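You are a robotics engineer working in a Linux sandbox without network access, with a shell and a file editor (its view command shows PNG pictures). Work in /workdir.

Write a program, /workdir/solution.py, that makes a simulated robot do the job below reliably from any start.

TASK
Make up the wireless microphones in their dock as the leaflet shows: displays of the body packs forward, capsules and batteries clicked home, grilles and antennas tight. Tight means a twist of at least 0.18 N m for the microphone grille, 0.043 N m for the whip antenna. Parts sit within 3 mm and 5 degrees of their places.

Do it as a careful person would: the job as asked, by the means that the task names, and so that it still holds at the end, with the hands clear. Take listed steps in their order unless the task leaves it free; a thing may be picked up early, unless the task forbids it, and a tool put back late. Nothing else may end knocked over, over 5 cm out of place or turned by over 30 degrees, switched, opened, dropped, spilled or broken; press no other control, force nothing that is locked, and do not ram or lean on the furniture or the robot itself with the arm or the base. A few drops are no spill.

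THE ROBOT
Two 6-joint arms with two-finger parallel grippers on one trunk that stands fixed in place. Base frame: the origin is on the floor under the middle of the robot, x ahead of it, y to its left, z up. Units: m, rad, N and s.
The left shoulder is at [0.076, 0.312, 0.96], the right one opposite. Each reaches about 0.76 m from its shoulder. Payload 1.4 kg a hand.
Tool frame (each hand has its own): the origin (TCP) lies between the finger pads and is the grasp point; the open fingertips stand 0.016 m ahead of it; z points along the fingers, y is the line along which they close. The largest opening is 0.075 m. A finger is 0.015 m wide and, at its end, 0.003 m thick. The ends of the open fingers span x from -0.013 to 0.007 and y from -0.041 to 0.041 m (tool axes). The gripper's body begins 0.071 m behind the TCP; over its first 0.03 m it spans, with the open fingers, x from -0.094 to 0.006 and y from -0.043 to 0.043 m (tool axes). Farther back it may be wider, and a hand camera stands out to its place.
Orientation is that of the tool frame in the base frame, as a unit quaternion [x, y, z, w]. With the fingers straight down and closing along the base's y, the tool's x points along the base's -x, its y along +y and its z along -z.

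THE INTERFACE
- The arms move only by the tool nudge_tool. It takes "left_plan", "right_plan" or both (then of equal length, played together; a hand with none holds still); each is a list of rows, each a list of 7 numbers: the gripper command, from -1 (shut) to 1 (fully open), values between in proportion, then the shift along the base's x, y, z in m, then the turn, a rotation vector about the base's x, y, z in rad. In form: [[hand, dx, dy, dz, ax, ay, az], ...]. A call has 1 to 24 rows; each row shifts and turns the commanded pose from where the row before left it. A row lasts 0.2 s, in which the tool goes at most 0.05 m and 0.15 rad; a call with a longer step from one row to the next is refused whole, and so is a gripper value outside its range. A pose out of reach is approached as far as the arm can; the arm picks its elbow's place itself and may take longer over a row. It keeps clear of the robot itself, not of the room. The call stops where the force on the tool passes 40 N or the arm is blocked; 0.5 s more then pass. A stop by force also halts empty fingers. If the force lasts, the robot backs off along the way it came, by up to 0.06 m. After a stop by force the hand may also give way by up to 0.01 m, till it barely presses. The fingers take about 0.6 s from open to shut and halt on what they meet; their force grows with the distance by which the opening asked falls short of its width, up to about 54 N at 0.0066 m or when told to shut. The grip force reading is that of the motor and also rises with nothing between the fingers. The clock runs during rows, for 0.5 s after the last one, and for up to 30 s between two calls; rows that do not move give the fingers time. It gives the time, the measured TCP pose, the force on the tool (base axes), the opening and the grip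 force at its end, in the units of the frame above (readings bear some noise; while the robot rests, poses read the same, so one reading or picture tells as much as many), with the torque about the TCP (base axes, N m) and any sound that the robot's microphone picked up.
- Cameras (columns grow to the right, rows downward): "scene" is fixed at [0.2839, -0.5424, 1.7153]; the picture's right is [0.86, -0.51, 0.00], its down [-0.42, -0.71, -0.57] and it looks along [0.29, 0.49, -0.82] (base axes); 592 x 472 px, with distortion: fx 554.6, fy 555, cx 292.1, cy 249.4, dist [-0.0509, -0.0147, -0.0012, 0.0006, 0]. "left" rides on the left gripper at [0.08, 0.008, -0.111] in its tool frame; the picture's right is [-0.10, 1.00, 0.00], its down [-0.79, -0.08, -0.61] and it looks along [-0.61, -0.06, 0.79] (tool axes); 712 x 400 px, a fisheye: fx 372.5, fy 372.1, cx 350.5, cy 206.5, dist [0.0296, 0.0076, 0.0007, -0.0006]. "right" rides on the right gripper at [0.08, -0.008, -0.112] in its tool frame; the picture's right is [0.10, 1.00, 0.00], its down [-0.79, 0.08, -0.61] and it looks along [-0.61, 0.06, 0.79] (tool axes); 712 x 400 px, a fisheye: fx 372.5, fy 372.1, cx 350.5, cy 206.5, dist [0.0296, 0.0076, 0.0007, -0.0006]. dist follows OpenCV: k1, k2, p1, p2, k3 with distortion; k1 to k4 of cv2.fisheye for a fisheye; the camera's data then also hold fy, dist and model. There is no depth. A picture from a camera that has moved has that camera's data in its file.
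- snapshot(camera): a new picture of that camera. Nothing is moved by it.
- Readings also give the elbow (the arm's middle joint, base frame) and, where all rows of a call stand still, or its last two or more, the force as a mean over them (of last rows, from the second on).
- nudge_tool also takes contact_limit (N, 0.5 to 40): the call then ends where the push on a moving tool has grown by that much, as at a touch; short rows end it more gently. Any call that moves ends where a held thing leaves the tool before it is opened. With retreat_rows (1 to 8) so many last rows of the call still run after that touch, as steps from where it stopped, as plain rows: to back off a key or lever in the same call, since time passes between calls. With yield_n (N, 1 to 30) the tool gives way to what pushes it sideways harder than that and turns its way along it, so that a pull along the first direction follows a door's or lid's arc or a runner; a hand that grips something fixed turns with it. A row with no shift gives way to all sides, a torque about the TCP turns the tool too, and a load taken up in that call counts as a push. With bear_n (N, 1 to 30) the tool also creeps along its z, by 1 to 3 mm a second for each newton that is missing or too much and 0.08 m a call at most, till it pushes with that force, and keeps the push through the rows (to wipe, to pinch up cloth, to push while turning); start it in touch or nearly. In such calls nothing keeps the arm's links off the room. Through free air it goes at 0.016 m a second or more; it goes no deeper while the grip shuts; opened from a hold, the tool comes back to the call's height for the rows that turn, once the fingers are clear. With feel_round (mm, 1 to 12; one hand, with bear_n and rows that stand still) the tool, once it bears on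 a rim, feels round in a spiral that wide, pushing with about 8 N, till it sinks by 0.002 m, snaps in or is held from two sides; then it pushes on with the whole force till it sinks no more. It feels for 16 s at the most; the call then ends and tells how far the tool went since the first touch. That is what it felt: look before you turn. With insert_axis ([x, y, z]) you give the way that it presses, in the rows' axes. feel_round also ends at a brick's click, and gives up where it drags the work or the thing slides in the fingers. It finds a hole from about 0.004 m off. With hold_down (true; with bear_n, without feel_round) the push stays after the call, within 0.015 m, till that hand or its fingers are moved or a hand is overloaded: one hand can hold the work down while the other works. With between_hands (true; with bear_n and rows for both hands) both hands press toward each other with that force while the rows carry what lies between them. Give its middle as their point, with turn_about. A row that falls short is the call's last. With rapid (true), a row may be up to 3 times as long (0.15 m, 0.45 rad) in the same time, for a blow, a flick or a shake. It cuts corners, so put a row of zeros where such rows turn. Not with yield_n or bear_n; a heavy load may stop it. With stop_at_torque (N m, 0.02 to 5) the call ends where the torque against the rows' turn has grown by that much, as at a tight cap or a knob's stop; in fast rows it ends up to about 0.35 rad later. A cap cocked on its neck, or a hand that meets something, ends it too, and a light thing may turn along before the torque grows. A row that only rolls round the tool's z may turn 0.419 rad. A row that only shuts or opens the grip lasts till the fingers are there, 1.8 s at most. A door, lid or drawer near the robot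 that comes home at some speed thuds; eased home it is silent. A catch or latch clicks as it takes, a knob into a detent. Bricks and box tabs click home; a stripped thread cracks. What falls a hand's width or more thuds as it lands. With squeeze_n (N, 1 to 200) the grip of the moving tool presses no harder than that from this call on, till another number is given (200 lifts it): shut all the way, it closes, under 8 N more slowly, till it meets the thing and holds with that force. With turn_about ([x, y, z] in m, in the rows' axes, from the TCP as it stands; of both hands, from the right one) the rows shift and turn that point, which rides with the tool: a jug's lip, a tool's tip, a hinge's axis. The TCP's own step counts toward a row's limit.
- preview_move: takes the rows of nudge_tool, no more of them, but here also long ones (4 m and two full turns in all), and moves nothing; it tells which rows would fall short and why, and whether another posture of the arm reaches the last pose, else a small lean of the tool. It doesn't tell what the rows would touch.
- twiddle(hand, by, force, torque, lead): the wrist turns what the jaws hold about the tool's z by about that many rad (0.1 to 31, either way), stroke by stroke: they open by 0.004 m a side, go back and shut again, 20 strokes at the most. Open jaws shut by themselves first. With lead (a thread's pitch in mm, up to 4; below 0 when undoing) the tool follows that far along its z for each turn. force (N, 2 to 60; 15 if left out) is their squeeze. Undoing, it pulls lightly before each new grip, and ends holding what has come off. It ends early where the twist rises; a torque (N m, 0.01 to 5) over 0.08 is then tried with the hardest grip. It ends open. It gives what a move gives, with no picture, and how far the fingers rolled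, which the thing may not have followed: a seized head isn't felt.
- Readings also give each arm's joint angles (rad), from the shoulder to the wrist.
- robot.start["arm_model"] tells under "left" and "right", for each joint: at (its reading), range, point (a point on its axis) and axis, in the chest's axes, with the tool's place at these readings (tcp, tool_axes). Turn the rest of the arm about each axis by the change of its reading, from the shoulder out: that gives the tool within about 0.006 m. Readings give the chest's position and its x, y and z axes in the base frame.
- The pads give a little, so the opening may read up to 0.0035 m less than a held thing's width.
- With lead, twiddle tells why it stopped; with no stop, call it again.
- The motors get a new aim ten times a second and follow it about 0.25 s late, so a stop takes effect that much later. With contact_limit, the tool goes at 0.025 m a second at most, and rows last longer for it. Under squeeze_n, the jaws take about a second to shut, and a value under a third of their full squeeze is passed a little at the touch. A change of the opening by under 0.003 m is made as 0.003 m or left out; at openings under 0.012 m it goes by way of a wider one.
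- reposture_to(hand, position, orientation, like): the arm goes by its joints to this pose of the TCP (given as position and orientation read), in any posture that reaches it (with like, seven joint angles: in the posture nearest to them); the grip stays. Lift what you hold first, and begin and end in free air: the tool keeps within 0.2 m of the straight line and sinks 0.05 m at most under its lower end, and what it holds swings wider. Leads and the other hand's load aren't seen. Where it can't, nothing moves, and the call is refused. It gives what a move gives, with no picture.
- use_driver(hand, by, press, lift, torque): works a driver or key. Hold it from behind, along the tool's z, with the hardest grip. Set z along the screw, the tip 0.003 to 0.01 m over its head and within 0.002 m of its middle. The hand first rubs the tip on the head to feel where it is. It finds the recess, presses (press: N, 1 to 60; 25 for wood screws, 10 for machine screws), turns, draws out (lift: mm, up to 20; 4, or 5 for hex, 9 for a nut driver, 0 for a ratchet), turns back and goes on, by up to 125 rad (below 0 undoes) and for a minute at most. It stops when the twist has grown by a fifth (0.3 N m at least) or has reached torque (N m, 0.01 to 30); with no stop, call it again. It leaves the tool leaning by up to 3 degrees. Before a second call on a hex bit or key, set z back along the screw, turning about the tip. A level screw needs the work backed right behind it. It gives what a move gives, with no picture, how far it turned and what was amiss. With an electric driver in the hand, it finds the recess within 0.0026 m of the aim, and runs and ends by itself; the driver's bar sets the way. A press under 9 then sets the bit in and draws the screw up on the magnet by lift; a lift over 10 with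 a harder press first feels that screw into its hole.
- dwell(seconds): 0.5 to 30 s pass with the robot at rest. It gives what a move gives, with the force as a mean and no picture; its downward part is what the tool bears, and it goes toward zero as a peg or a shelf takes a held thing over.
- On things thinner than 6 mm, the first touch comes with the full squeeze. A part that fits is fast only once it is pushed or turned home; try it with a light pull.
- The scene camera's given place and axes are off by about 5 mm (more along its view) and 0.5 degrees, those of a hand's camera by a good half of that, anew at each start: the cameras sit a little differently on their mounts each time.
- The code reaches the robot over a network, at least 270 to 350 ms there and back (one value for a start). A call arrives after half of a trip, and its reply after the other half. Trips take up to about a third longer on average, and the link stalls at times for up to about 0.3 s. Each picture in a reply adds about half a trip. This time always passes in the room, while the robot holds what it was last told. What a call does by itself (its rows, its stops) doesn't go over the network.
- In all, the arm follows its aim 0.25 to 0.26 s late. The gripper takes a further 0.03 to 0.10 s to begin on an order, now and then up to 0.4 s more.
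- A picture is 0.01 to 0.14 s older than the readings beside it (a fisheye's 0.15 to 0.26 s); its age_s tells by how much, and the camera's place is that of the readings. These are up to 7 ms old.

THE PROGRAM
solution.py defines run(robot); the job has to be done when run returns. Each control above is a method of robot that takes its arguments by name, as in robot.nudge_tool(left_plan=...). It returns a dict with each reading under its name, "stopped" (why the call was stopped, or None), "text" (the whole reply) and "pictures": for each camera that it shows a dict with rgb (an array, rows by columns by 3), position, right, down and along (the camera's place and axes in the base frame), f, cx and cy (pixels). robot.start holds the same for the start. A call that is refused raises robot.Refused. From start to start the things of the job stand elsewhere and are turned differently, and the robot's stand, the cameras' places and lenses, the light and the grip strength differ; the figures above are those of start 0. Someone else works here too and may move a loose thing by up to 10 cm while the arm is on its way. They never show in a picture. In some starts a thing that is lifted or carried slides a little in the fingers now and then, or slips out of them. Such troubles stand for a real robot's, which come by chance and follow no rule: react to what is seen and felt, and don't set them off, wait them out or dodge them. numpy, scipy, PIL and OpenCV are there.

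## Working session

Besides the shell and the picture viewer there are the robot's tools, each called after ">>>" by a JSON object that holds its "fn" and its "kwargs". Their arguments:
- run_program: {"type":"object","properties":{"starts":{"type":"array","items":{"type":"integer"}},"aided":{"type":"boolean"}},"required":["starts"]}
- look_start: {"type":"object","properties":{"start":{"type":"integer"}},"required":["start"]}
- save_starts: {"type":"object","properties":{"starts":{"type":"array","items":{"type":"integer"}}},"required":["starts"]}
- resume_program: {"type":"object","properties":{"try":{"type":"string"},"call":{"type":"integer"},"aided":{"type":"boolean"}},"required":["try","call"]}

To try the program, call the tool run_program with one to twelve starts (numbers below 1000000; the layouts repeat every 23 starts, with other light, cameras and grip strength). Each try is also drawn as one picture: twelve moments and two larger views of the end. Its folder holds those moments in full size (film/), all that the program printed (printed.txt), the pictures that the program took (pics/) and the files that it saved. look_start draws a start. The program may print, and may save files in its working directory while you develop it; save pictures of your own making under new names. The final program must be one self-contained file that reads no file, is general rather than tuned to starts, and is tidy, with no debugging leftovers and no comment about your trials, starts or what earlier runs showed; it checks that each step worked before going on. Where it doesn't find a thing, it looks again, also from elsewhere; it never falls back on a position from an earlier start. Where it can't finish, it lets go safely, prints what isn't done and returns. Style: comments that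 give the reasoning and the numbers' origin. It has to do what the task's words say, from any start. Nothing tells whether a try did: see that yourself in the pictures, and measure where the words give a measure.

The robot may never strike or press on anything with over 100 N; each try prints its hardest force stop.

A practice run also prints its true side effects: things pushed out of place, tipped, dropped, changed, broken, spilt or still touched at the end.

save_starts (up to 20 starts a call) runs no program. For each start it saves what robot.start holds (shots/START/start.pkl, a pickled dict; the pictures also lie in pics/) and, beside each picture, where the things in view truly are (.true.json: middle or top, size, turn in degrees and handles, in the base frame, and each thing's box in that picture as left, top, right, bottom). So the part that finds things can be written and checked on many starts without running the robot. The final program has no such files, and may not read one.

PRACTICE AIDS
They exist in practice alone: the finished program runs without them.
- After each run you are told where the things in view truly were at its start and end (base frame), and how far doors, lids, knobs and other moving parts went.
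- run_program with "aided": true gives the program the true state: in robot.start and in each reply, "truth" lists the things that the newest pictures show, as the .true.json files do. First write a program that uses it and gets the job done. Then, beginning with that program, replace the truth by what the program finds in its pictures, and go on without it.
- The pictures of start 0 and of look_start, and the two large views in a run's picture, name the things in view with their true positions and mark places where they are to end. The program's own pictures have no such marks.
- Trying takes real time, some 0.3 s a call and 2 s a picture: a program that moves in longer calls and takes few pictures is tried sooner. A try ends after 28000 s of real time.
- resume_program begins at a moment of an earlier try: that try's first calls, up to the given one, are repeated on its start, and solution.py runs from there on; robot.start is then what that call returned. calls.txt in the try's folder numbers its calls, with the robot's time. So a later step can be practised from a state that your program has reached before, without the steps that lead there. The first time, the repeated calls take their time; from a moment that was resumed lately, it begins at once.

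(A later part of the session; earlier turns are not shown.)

```bash
cd /workdir && head -62 runs/013_start17/printed.txt | cut -c1-200; python3 -c "
import pickle
L=pickle.load(open('runs/013_start17/log.pkl','rb'))
print(L[106][2].keys()); print(L[106][2]['text'])"
cat > dev/ovs.py <<'E'
import sys,glob,cv2,numpy as np
# ovs.py RUN cols scale crop|- idx...
d=sorted(glob.glob(f'runs/{sys.argv[1]}*'))[-1]; cols=int(sys.argv[2]); sc=float(sys.argv[3]); ims=[]
for k in sys.argv[5:]:
    im=cv2.imread(f'{d}/ov/{int(k):03d}.jpg')
    if sys.argv[4]!='-': x0,y0,x1,y1=[2*int(v) for v in sys.argv[4].split(',')]; im=im[y0:y1,x0:x1]
    im=cv2.resize(im,None,fx=sc/2,fy=sc/2,interpolation=cv2.INTER_AREA); cv2.putText(im,k,(3,15),0,.6,(0,255,255),2); ims.append(im)
while len(ims)%cols: ims.append(0*ims[0])
cv2.imwrite('view/a.png',np.vstack([np.hstack(ims[i:i+cols]) for i in range(0,len(ims),cols)]))
E
python3 dev/ovs.py 013 4 1.3 210,0,510,400 11 13 16 20 21 23 26 28
```

```text
   look 1 [2] left 0.3s poor:grille 49/0.55
   look 2 [4] left 0.1s poor:grille 59/0.49
   look 3 [6] left 0.1s 
   look 4 [8] left 0.1s poor:grille 51/0.59, finger 20/0.53
   look 5 [11] right 0.3s 
   look 6 [13] right 0.0s 
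   look 7 [15] right 0.2s poor:grille 51/0.54, grille 58/0.48
   look 8 [17] right 0.0s 
true dock c=[0.605, -0.018, 0.765] z=[0.742, 0.788] yaw -88.0 tilt 0; est-true [-0.3  0.2  0. ]
true handle c=[0.477, 0.207, 0.758] z=[0.74, 0.776] yaw -93.0 tilt 89; est-true [-0.9  0.5  0.2]
true handle c=[0.658, 0.235, 0.758] z=[0.74, 0.776] yaw -102.0 tilt 89; est-true [1.2 1.3 0.2]
  leg left tilt 90 g 99 cost 0.5 2.0 to [609.5 104.4 758. ]
   look 9 [21] left 0.1s 
   look 10 [23] left 0.1s poor:handle 28/0.50
   shut: width 32.5 (want 33.0) miss [-0.7  0.6 -3.4  0.6  0.4  5. ]
   look 11 [27] left 0.1s 
   in hand [  0.1  -0.2  -3.5   1.2 -31.7  -3.5] width 32.5
   look 12 [30] left 0.0s 
   look 13 [34] left 0.0s 
   line up [ 1.  -0.3 -0.8  0.4 -2.9  0.6]
true handle c=[0.609, 0.104, 0.876] z=[0.793, 0.958] yaw -148.0 tilt 2; est-true [ 0.9 -0.2 -2.4]
   aim 24 at [-0.  -0.8 25.2 -2.8 -0.7 -0.8] F [-2.7 -0.1 -0.8] w 32.5
   aim 14 at [ 0.2 -1.  15.3 -3.2 -2.7 -1. ] F [-2.8  0.3 -0.6] w 32.5
   aim 6 at [  0.8  -0.2   8.8   2.1 -13.5  -3.3] F [-2.7  0.2 -0.3] w 32.5
   aim 0 at [ 0.2 -0.9  1.3 -1.1 -8.4 -2.3] F [-2.9  0.5 -0.4] w 32.5
   aim -6 at [ 0.1 -0.2 -4.9 -0.  -4.1  3.1] F [-2.   0.   0.7] w 32.5
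   aim -12 at [ 0.2 -0.2 -8.3  0.1 -6.2  5.9] F [-2.3 -0.1  0.9] w 32.5
   aim -18 at [  2.8  -1.4  -8.6  -5.  -19.7  -4.3] F [-4.1  0.4  2. ] w 32.5
   look 14 [44] left 0.3s poor:grille 40/0.40
true handle c=[0.609, 0.105, 0.834] z=[0.752, 0.915] yaw -151.0 tilt 0; est-true [ 1.2 -0.8 -3. ] [[ -37.1  -14.3  999.2]
 [-119.    10.3    7.6]]
  leg left tilt 50 g 66 cost 1.1 1.1 to [609.4 106.3 886.4]
   look 15 [47] left 0.4s poor:grille 62/0.47, finger 32/0.33
   look 16 [50] left 0.3s poor:grille 39/0.33
   shut: width 35.0 (want 35.0) miss [-0.5 -0.1  0.6 -0.4 -1.7  1.2]
   look 17 [58] left 0.3s poor:red ring 124/0.60, holder 54/0.59
   in hand [-0.1 -0.   1.1  6.1 33.2 -6.9] width 35.0
   look 18 [60] left 0.1s poor:handle 179/0.54, grille 27/0.54
   look 19 [63] left 0.1s poor:red ring 86/0.58
   line up [ -5.7   1.9   2.9 -36.3 -64.1 -11.5]
   look 20 [65] left 0.1s poor:handle 153/0.58
   line up [  0.5   1.3  -0.3  -3.  -14.3  -1.8]
   look 21 [70] left 0.1s 
   line up [-0.6 -1.1 -3.2 -3.2 -0.5 -6. ]
   look 22 [75] left 0.1s poor:handle 162/0.55
   line up [ 2.1 -0.4  0.5 -3.3 -7.6 -3.3]
true red ring c=[0.61, 0.105, 0.917] z=[0.911, 0.923] yaw -56.0 tilt 1; est-true [-0.6  0.2  0.9]
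   aim 13 at [ 0.   0.4 15.  -2.2 -3.2 -4.7] F [0.7 0.  1.3] w 35.0
   aim 8 at [ 0.1  0.1 10.  -0.4 -3.2 -4.1] F [-0.3 -1.1  2.5] w 35.0
   aim 3 at [-0.   0.3  5.4 -0.6 -3.5 -4. ] F [0.2 0.3 2. ] w 35.0
   aim 0 at [-0.1 -0.   2.  -0.5 -3.5 -4.1] F [ 0.3 -0.8  0.7] w 35.0
   aim -4 at [ 0.7  0.  -0.9 -3.6 -6.9 -3.1] F [0.2 0.8 2.6] w 35.0
   look 23 [83] left 0.1s 
true red ring c=[0.609, 0.105, 0.893] z=[0.887, 0.899] yaw -56.0 tilt 0; est-true [-0.1  0.5  0.9] [[-11.8 -15.  999.8]
 [  0.8   1.2 136.8]]
  leg left tilt 80 g 72 cost 0.5 0.9 to [607.6 105.6 906.1]
   look 24 [86] left 0.1s poor:handle 43/0.30
   look 25 [89] left 0.1s 
   shut: width 19.6 (want 20.0) miss [-1.3 -0.8 -0.5 -2.3  4.9  2.8]
   look 26 [93] left 0.1s 
   in hand [-0.6  0.1 -2.7 -0.5 38.9  1.8] width 19.6
   look 27 [95] left 0.1s poor:finger 15/0.50
dict_keys(['stopped', 'text', 'time', 'left_position', 'left_orientation', 'left_contact_force', 'left_mean force', 'left_wrist_torque', 'left_width', 'left_grasp_force', 'left_joint angles', 'left_elbow', 'right_position', 'right_orientation', 'right_contact_force', 'right_mean force', 'right_wrist_torque', 'right_width', 'right_grasp_force', 'right_joint angles', 'right_elbow', "left joints allow a turn about the tool's z of", 'chest position', 'chest axes', 'heard', 'truth'])
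time: 162.5
left_position: [0.5938, 0.1111, 0.9164]
left_orientation: [0.13, 0.738, -0.117, 0.652]
left_contact_force: [0.0, -0.2, 16.5]
left_mean force: [0.13, -0.22, 15.98]
left_wrist_torque: [0.0, -0.14, -0.01]
left_width: 0.0196
left_grasp_force: 26.8
left_joint angles: [0.335, 0.59, 0.0, 2.073, -0.969, 1.555, 0.002]
left_elbow: [0.2178, 0.245, 1.1792]
right_position: [0.2418, -0.4796, 1.03]
right_orientation: [0.002, 1.0, -0.007, -0.002]
right_contact_force: [0.4, 0.0, -2.3]
right_mean force: [0.75, 0.13, -1.1]
right_wrist_torque: [-0.05, 0.05, -0.05]
right_width: 0.0749
right_grasp_force: 0.1
right_joint angles: [-0.665, 0.073, 0.0, 1.552, 1.511, 1.583, -0.661]
right_elbow: [0.091, -0.324, 1.2229]
left joints allow a turn about the tool's z of: [2.094, -2.094]
chest position: [-0.0004, 0.0, 0.9601]
chest axes: [[1.0, 0.0, 0.0003], [0.0, 1.0, 0.0001], [-0.0003, -0.0001, 1.0]]
heard: snap
```

View /workdir/view/a.png

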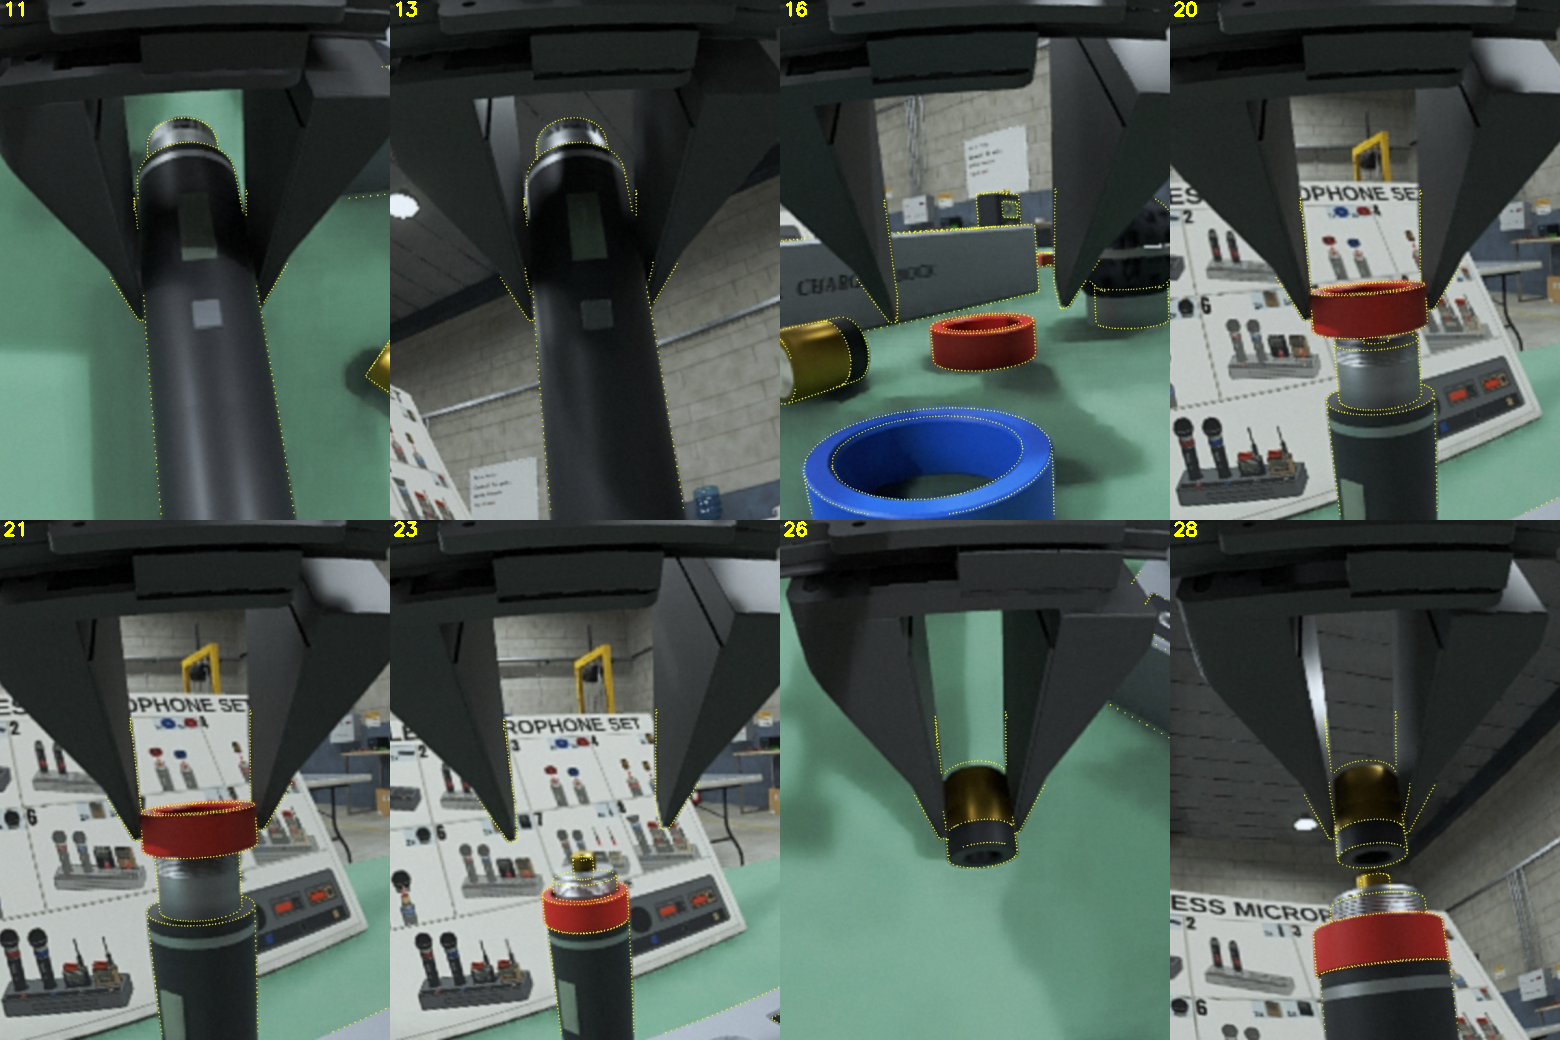

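```bash
cd /workdir
cat > dev/profile.py <<'E'
# profile.py RUN scale name:look:z0:z1:r ... : picture mapped so that silhouettes of a lathe part read as radius over height
from crops import *
d=sorted(glob.glob(f'runs/{sys.argv[1]}*'))[-1]; k=float(sys.argv[2]); ims=[]
for a in sys.argv[3:]:
    name,look,z0,z1,R=a.split(':'); z0,z1,R=float(z0),float(z1),float(R); e=pickle.load(open(f'{d}/ov/{int(look):03d}.pkl','rb')); v=View(e['picture'],e['T'])
    c=[T for s,T in bodies_of(e) if s.name==name.replace('_',' ')]; T=min(c,key=lambda T:np.linalg.norm(place(T,[0,0,(z0+z1)/2e3])-v.eye))
    eye=place(inverse(T),v.eye); D=np.hypot(*eye[:2]); u=unit([*eye[:2],0]); w=np.cross(UP,u)
    r,z=np.meshgrid(np.arange(-R,R,1/k)*MM,np.arange(z1,z0,-1/k)*MM); s=np.abs(r)/D
    P=(r*np.sqrt(1-s*s))[...,None]*w+(np.abs(r)*s)[...,None]*u+z[...,None]*UP
    im=cv2.remap(v.rgb,v.project(place(T,P)).astype(np.float32),None,cv2.INTER_CUBIC); im=(255*(im/255.)**0.6).astype(np.uint8); g=im.copy()
    for x in np.arange(-R//5*5,R,5): cv2.line(g,(int((x+R)*k),0),(int((x+R)*k),2000),(0,255,255) if x%10==0 else (255,255,0))
    for y in np.arange(z0//5*5+5,z1,5): cv2.line(g,(0,int((z1-y)*k)),(2000,int((z1-y)*k)),(0,255,255) if y%10==0 else (255,255,0)); cv2.putText(im,'%d'%y,(0,int((z1-y)*k)),0,.4,(255,0,0),1)
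    im=cv2.addWeighted(im,.75,g,.25,0); cv2.putText(im,'%s el %.0f'%(look,np.degrees(np.arctan2(eye[2]-(z0+z1)/2e3,D))),(30,12),0,.5,(255,0,255),1); ims.append(im)
h=max(i.shape[0] for i in ims); cv2.imwrite('view/a.png',np.hstack([np.pad(i,((0,h-i.shape[0]),(0,4),(0,0))) for i in ims])[...,::-1])
E
python3 dev/profile.py 013 9 handle:22:110:170:22 handle:28:110:170:22 handle:14:110:170:22 grille:15:-5:62:30
```

```text
(no output)
```

View /workdir/view/a.png

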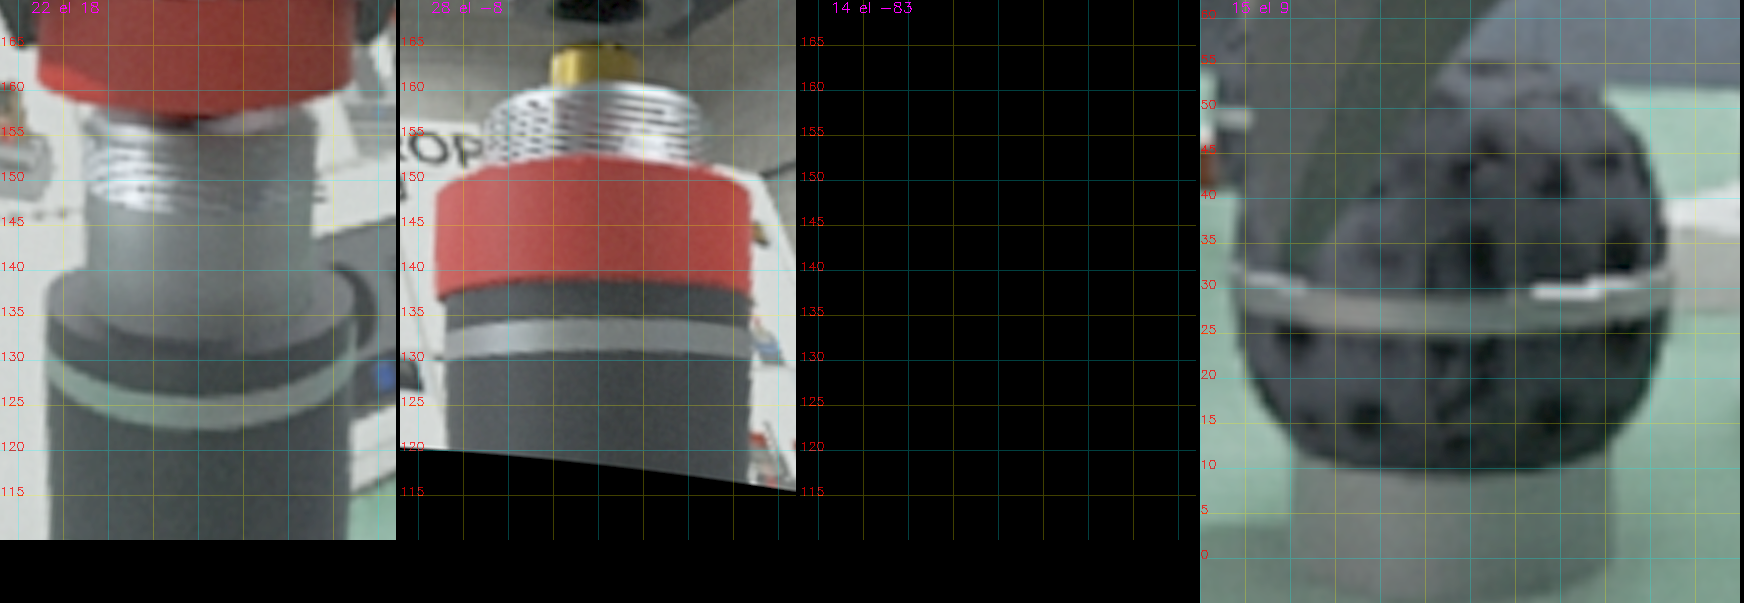

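```bash
cd /workdir && cat > dev/shapefit.py <<'E'
from crops import *
from scipy.spatial import cKDTree
np.set_printoptions(precision=2)
_init=Solid.__init__
def init(self,corners,*a,**k): _init(self,corners,*a,**k); self.corners=np.asarray(corners,float)*MM
Solid.__init__=init
class Lite:
    def __init__(s,name,solids):
        s.name,s.solids=name,solids; V=np.vstack([x.corners for x in solids]); s.centre=(V.max(0)+V.min(0))/2; s.radius=np.linalg.norm(V-s.centre,axis=1).max()
def shapefit(name,make,p0,sig,E,maxd=0.33,free=(1.5,1.5,.05,.05,.05,1.5),per_view=(.25,.25,.25,.15,.15,.15),iters=6,pick=None,show=True):
    p0=np.array(p0,float); p=p0.copy(); sig=np.broadcast_to(sig,p.shape)+1e-6; obs=[]; inst=[]
    for e in E:
        v=View(e['picture'],e['T']); B=bodies_of(e)
        for i,(s,T) in enumerate(B):
            c=place(T,s.centre)
            if s.name==name and np.linalg.norm(c-v.eye)<maxd and v.shows(v.project(c),-40) and (pick is None or pick(T,e)):
                k=[j for j,U in enumerate(inst) if np.linalg.norm(place(U,s.centre)-c)<.008 and angle_between(U[:3,2],T[:3,2])<.1 and e.get('src')==inst_src[j]]
                if not k: inst.append(T); inst_src.append(e.get('src')) if len(inst)>1 else globals().update(inst_src=[e.get('src')]); k=[len(inst)-1]
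                obs.append((v,B,i,k[0]))
    n=len(p); xi=np.zeros((len(inst),6)); xv=np.zeros((len(obs),6)); N=n+6*len(inst)+6*len(obs)
    pr=np.r_[sig,np.tile(spread_of(free[:3],free[3:]),len(inst)),np.tile(spread_of(per_view[:3],per_view[3:]),len(obs))]
    for it in range(iters):
        S=make(*p); D=[[(b.corners-a.corners)/.01 for a,b in zip(S,make(*(p+.01*e)))] for e in np.eye(n)]; sh=Lite(name,S)
        pts=[];dis=[]; u=np.linspace(0,1,41)[:,None,None]
        for k,s in enumerate(S):
            idx=cKDTree(s.corners).query(s.ends)[1]; pts.append((s.ends[:,0]*u+s.ends[:,1]*(1-u)).reshape(-1,3))
            dis.append(np.stack([(d[k][idx[:,0]]*u+d[k][idx[:,1]]*(1-u)).reshape(-1,3) for d in D],-1))
        tree=cKDTree(np.vstack(pts)); dis=np.vstack(dis); H=np.diag(pr**-2.); g=-np.r_[p-p0,xi.ravel(),xv.ravel()]/pr**2; reach=[6,4,3,2.5,2,2,2,2][it]; ag=[]
        for m,(v,B,i,k) in enumerate(obs):
            T=moved(inst[k],xi[k]+xv[m]); B[i]=(sh,T); ed=Edges(v,B,[i],2.0)
            if len(ed.owner)<5: continue
            P=ed.points(B); J=ed.rates(v,P); off,st=ed.search(v,v.project(P),np.full(len(P),reach)); sc=max(reach*.35,.7)
            l=st*np.exp(-.5*(off/sc)**2); w=l/(l.sum(1,keepdims=True)+.1)*ed.weight[:,None]/(2*sc)**2
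            A=np.c_[np.einsum('nd,ndk->nk',J[:,:3]@T[:3,:3],dis[tree.query(ed.local)[1]]),np.tile(J@adjoint(np.eye(3),T[:3,3]),2)]
            ix=np.r_[np.arange(n),n+6*k+np.arange(6),n+6*len(inst)+6*m+np.arange(6)]
            H[np.ix_(ix,ix)]+=A.T@(A*w.sum(1)[:,None]); g[ix]+=A.T@(w*off).sum(1); ag.append(np.sum(ed.weight*((np.abs(off)<1.2)&(st>.2)).any(1))/ed.weight.sum())
        d=np.linalg.solve(H,g)*1.3; p+=d[:n]; xi+=d[n:n+6*len(inst)].reshape(-1,6); xv+=d[n+6*len(inst):].reshape(-1,6)
    print(name,len(obs),'views',len(inst),'inst agree %.2f'%np.mean(ag),'\n  p',p,'\n  sd',np.sqrt(np.diag(np.linalg.inv(H))[:n]))
    ims=[]
    for v,B,i,k in sorted(obs,key=lambda o:np.linalg.norm(place(o[1][o[2]][1],sh.centre)-o[0].eye))[:10:2]:
        ims.append(crop2(v,B,i,320))
    while len(ims)<5: ims.append(0*ims[0])
    ROWS.append(np.hstack(ims)); cv2.imwrite('view/a.png',np.vstack(ROWS)[...,::-1])
    return p
ROWS=[]
def crop2(v,B,i,size):
    s,T=B[i]; c=place(T,s.centre); u=v.project(c); rad=s.radius*1.1/np.linalg.norm(c-v.eye)*372
    k=size/(2*rad); M=np.array([[-k,0,size/2+k*u[0]],[0,-k,size/2+k*u[1]]]); im=cv2.warpAffine(v.rgb,M,(size,size),flags=cv2.INTER_CUBIC)
    im=(255*(im/255.)**0.75).astype(np.uint8); ed=Edges(v,B,[i],max(7/k,1))
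    for p in v.project(ed.points(B))@M[:,:2].T+M[:,2]: cv2.circle(im,(int(p[0]*8),int(p[1]*8)),6,(255,255,0),-1,cv2.LINE_8,3)
    return im
def sources(*names):
    out=[]
    for n in names:
        for e in entries(n): e['src']=n; out.append(e)
    return out
E
cat > dev/t6.py <<'E'
from shapefit import *
E=sources('dev/posed17.pkl','013')
def grille(rc,zc,r1,r2,r3,r4,r5,r6,r7,r8,zb0,zb1,rb):
    return [lathe([(r1,zc),(r2,17),(r3,23),(r4,31),(r5,39),(r6,46),(r7,52),(r8,56)],(50,50,56)),tube(rc,0,zc,(85,115,95),trust=.3),tube(rb,zb0,zb1,(140,145,145),trust=.5)]
shapefit('grille',grille,[17.2,12,17.5,20.3,22.6,23.3,22.4,19.6,13.5,4,29,33,23.6],1.5,E,free=(3,3,.05,.05,.05,.1))
shapefit('holder',lambda a,b,h,c,sx,sy,x0,x1:[block(a,b,c,0,h,(225,223,220))]+[patch((x-sx,x+sx),(-sy,sy),h,(130,130,125),trust=.5) for x in (x0,x1)],[84,28,16,4,8,19,18,62],1,sources('013'),maxd=.45)
shapefit('black pack',lambda a,b,h,c,sx,sy,x0,x1,y0,y1:[block(a,b,c,0,h,(42,42,42)),tube(3,h,89,GOLD,at=(sx,sy)),patch((x0,x1),(y0,y1),h,(20,18,15)),brick((-22,22),(-b-.1,-b),(57,73),(125,150,115),flat=True),brick((-11,11),(b,16),(6,70),(105,115,110),trust=.5)],[32,12,82,3,22,0,-27,10,-7,7],1,E,maxd=.4)
shapefit('antenna',lambda a,z1,z2,b,z3,t:[lathe([(a,0),(a,z1),(b+.1,z2)],(15,15,15)),tube(b,z2,z3,(15,15,15)),tube(t,z3,84,(15,15,15))],[6.4,30,39,2,78,2.7],1.5,E,maxd=.4,free=(2,2,.05,.05,.05,.1))
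E
python3 dev/t6.py
```

```text
grille 11 views 4 inst agree 0.91 
  p [17.86 13.25 17.78 20.99 23.64 24.27 23.68 21.52 15.71  4.09 29.22 33.22 24.35] 
  sd [0.18 0.18 0.36 0.21 0.17 0.18 0.16 0.15 0.28 1.02 0.17 0.16 0.13]
holder 4 views 1 inst agree 0.78 
  p [84.63 28.33 15.47  4.37  8.28 19.03 17.98 62.14] 
  sd [0.8  0.23 0.24 0.84 0.98 0.98 0.99 1.  ]
black pack 5 views 1 inst agree 0.95 
  p [ 31.95  12.02  80.71   3.28  21.52  -0.73 -27.74   9.16  -7.07   6.49] 
  sd [0.19 0.17 0.19 0.57 0.35 0.49 0.44 0.5  0.36 0.38]
antenna 29 views 4 inst agree 0.96 
  p [ 6.67 32.93 44.78  2.02 77.59  2.28] 
  sd [0.08 0.5  0.42 0.04 0.37 0.07]
```

View /workdir/view/a.png

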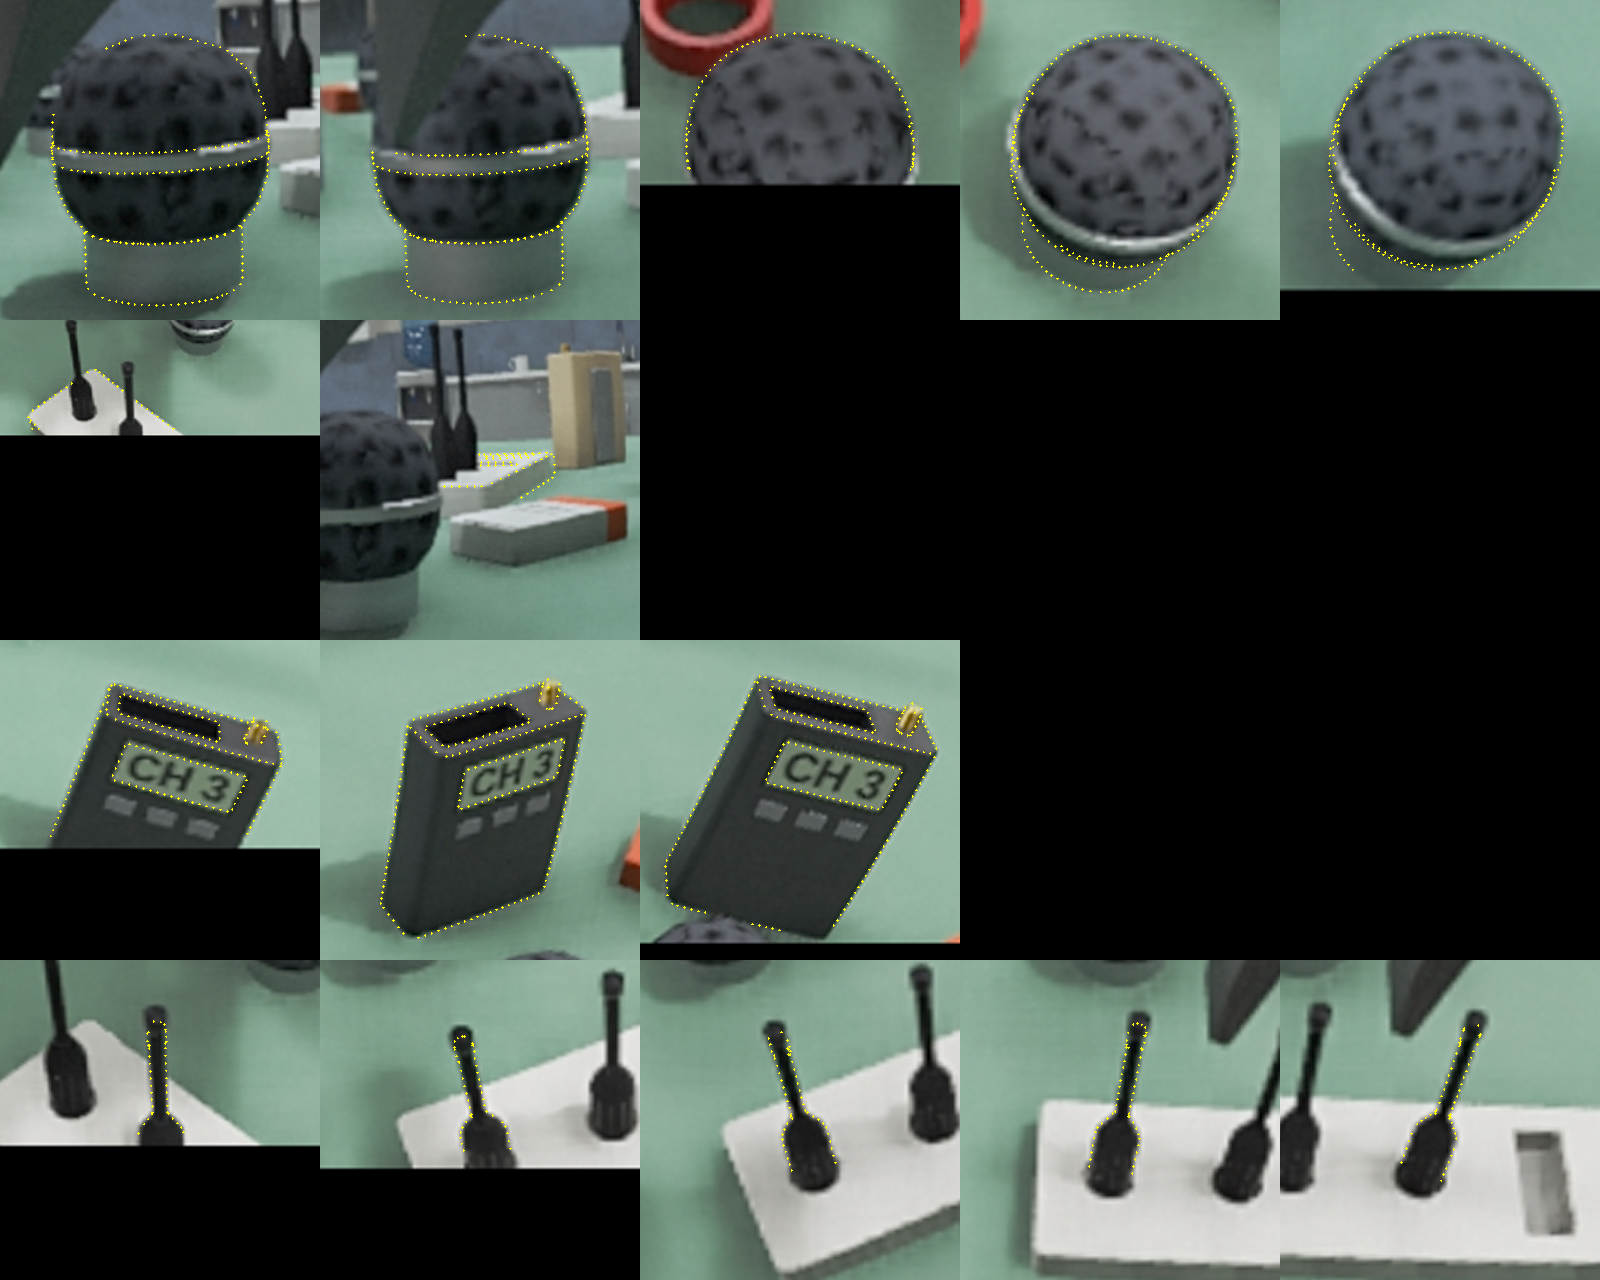

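```bash
cd /workdir && ls -la src dev runs && wc -l src/*.py
```

```text
dev:
total 44236
drwxr-xr-x  2 agent agent     4096 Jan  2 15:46 .
drwxr-xr-x 10 agent agent     4096 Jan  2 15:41 ..
-rw-r--r--  1 agent agent      844 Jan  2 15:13 an1.py
-rw-r--r--  1 agent agent      690 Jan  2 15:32 an10.py
-rw-r--r--  1 agent agent     2317 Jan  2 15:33 an11.py
-rw-r--r--  1 agent agent     2521 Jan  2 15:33 an12.py
-rw-r--r--  1 agent agent      944 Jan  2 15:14 an2.py
-rw-r--r--  1 agent agent     1034 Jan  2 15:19 an3.py
-rw-r--r--  1 agent agent     2394 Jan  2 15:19 an4.py
-rw-r--r--  1 agent agent     1423 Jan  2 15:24 an4b.py
-rw-r--r--  1 agent agent     2141 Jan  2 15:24 an5.py
-rw-r--r--  1 agent agent     1197 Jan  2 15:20 an6.py
-rw-r--r--  1 agent agent     1214 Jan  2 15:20 an7.py
-rw-r--r--  1 agent agent     1847 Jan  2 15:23 an8.py
-rw-r--r--  1 agent agent     1443 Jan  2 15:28 an9.py
-rwxr-xr-x  1 agent agent      107 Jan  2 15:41 build.sh
-rw-r--r--  1 agent agent     1667 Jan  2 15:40 crops.py
-rw-r--r--  1 agent agent     3908 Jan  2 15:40 dbg.py
-rw-r--r--  1 agent agent     1549 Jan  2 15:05 geo.py
-rw-r--r--  1 agent agent     1630 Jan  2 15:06 kin.py
-rw-r--r--  1 agent agent      685 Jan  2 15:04 mont.py
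-rw-r--r--  1 agent agent      625 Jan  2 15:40 offline.py
-rw-r--r--  1 agent agent      612 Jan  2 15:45 ovs.py
-rw-r--r--  1 agent agent     3172 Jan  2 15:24 parts0.py
-rw-r--r--  1 agent agent     1238 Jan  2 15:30 plot.py
-rw-r--r--  1 agent agent 44625047 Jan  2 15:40 posed17.pkl
-rw-r--r--  1 agent agent   496565 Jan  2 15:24 poses.pkl
-rw-r--r--  1 agent agent     1556 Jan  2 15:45 profile.py
-rw-r--r--  1 agent agent     4031 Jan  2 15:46 shapefit.py
-rw-r--r--  1 agent agent      928 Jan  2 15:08 sheet.py
-rw-r--r--  1 agent agent      476 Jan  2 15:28 t1.py
-rw-r--r--  1 agent agent     1034 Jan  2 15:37 t2.py
-rw-r--r--  1 agent agent     1170 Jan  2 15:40 t3.py
-rw-r--r--  1 agent agent      782 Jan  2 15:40 t4.py
-rw-r--r--  1 agent agent      830 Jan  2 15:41 t5.py
-rw-r--r--  1 agent agent     1104 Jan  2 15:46 t6.py
-rw-r--r--  1 agent agent     9234 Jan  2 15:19 track0.py
-rw-r--r--  1 agent agent      603 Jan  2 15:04 truth_tab.py
-rw-r--r--  1 agent agent     1548 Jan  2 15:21 x1.py
-rw-r--r--  1 agent agent     1339 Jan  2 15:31 x2.py
-rw-r--r--  1 agent agent     2448 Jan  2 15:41 x3.py
-rw-r--r--  1 agent agent     1184 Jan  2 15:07 x_base.py

runs:
total 56
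drwxr-xr-x 14 agent agent 4096 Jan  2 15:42 .
drwxr-xr-x 10 agent agent 4096 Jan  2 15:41 ..
drwxr-xr-x  3 agent agent 4096 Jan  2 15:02 002_start1
drwxr-xr-x  4 agent agent 4096 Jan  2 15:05 004_start0
drwxr-xr-x  4 agent agent 4096 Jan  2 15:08 005_start15
drwxr-xr-x  4 agent agent 4096 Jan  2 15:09 006_start15
drwxr-xr-x  4 agent agent 4096 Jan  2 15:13 007_start0
drwxr-xr-x  4 agent agent 4096 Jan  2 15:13 007_start17
drwxr-xr-x  4 agent agent 4096 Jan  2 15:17 008_start17
drwxr-xr-x  4 agent agent 4096 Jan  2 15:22 009_start17
drwxr-xr-x  4 agent agent 4096 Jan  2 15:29 010_start17
drwxr-xr-x  4 agent agent 4096 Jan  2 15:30 011_start17
drwxr-xr-x  4 agent agent 4096 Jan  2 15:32 012_start17
drwxr-xr-x  5 agent agent 4096 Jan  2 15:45 013_start17

src:
total 84
drwxr-xr-x  2 agent agent  4096 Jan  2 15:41 .
drwxr-xr-x 10 agent agent  4096 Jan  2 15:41 ..
-rw-r--r--  1 agent agent  5155 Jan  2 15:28 a_geometry.py
-rw-r--r--  1 agent agent  9462 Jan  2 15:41 b_shapes.py
-rw-r--r--  1 agent agent 14795 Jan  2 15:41 c_vision.py
-rw-r--r--  1 agent agent 10302 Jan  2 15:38 d_arm.py
-rw-r--r--  1 agent agent  8377 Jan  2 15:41 e_world.py
-rw-r--r--  1 agent agent  7020 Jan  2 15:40 f_plan.py
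-rw-r--r--  1 agent agent  6971 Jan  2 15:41 g_skills.py
  147 src/a_geometry.py
  181 src/b_shapes.py
  300 src/c_vision.py
  201 src/d_arm.py
  165 src/e_world.py
  147 src/f_plan.py
  133 src/g_skills.py
 1274 total
```

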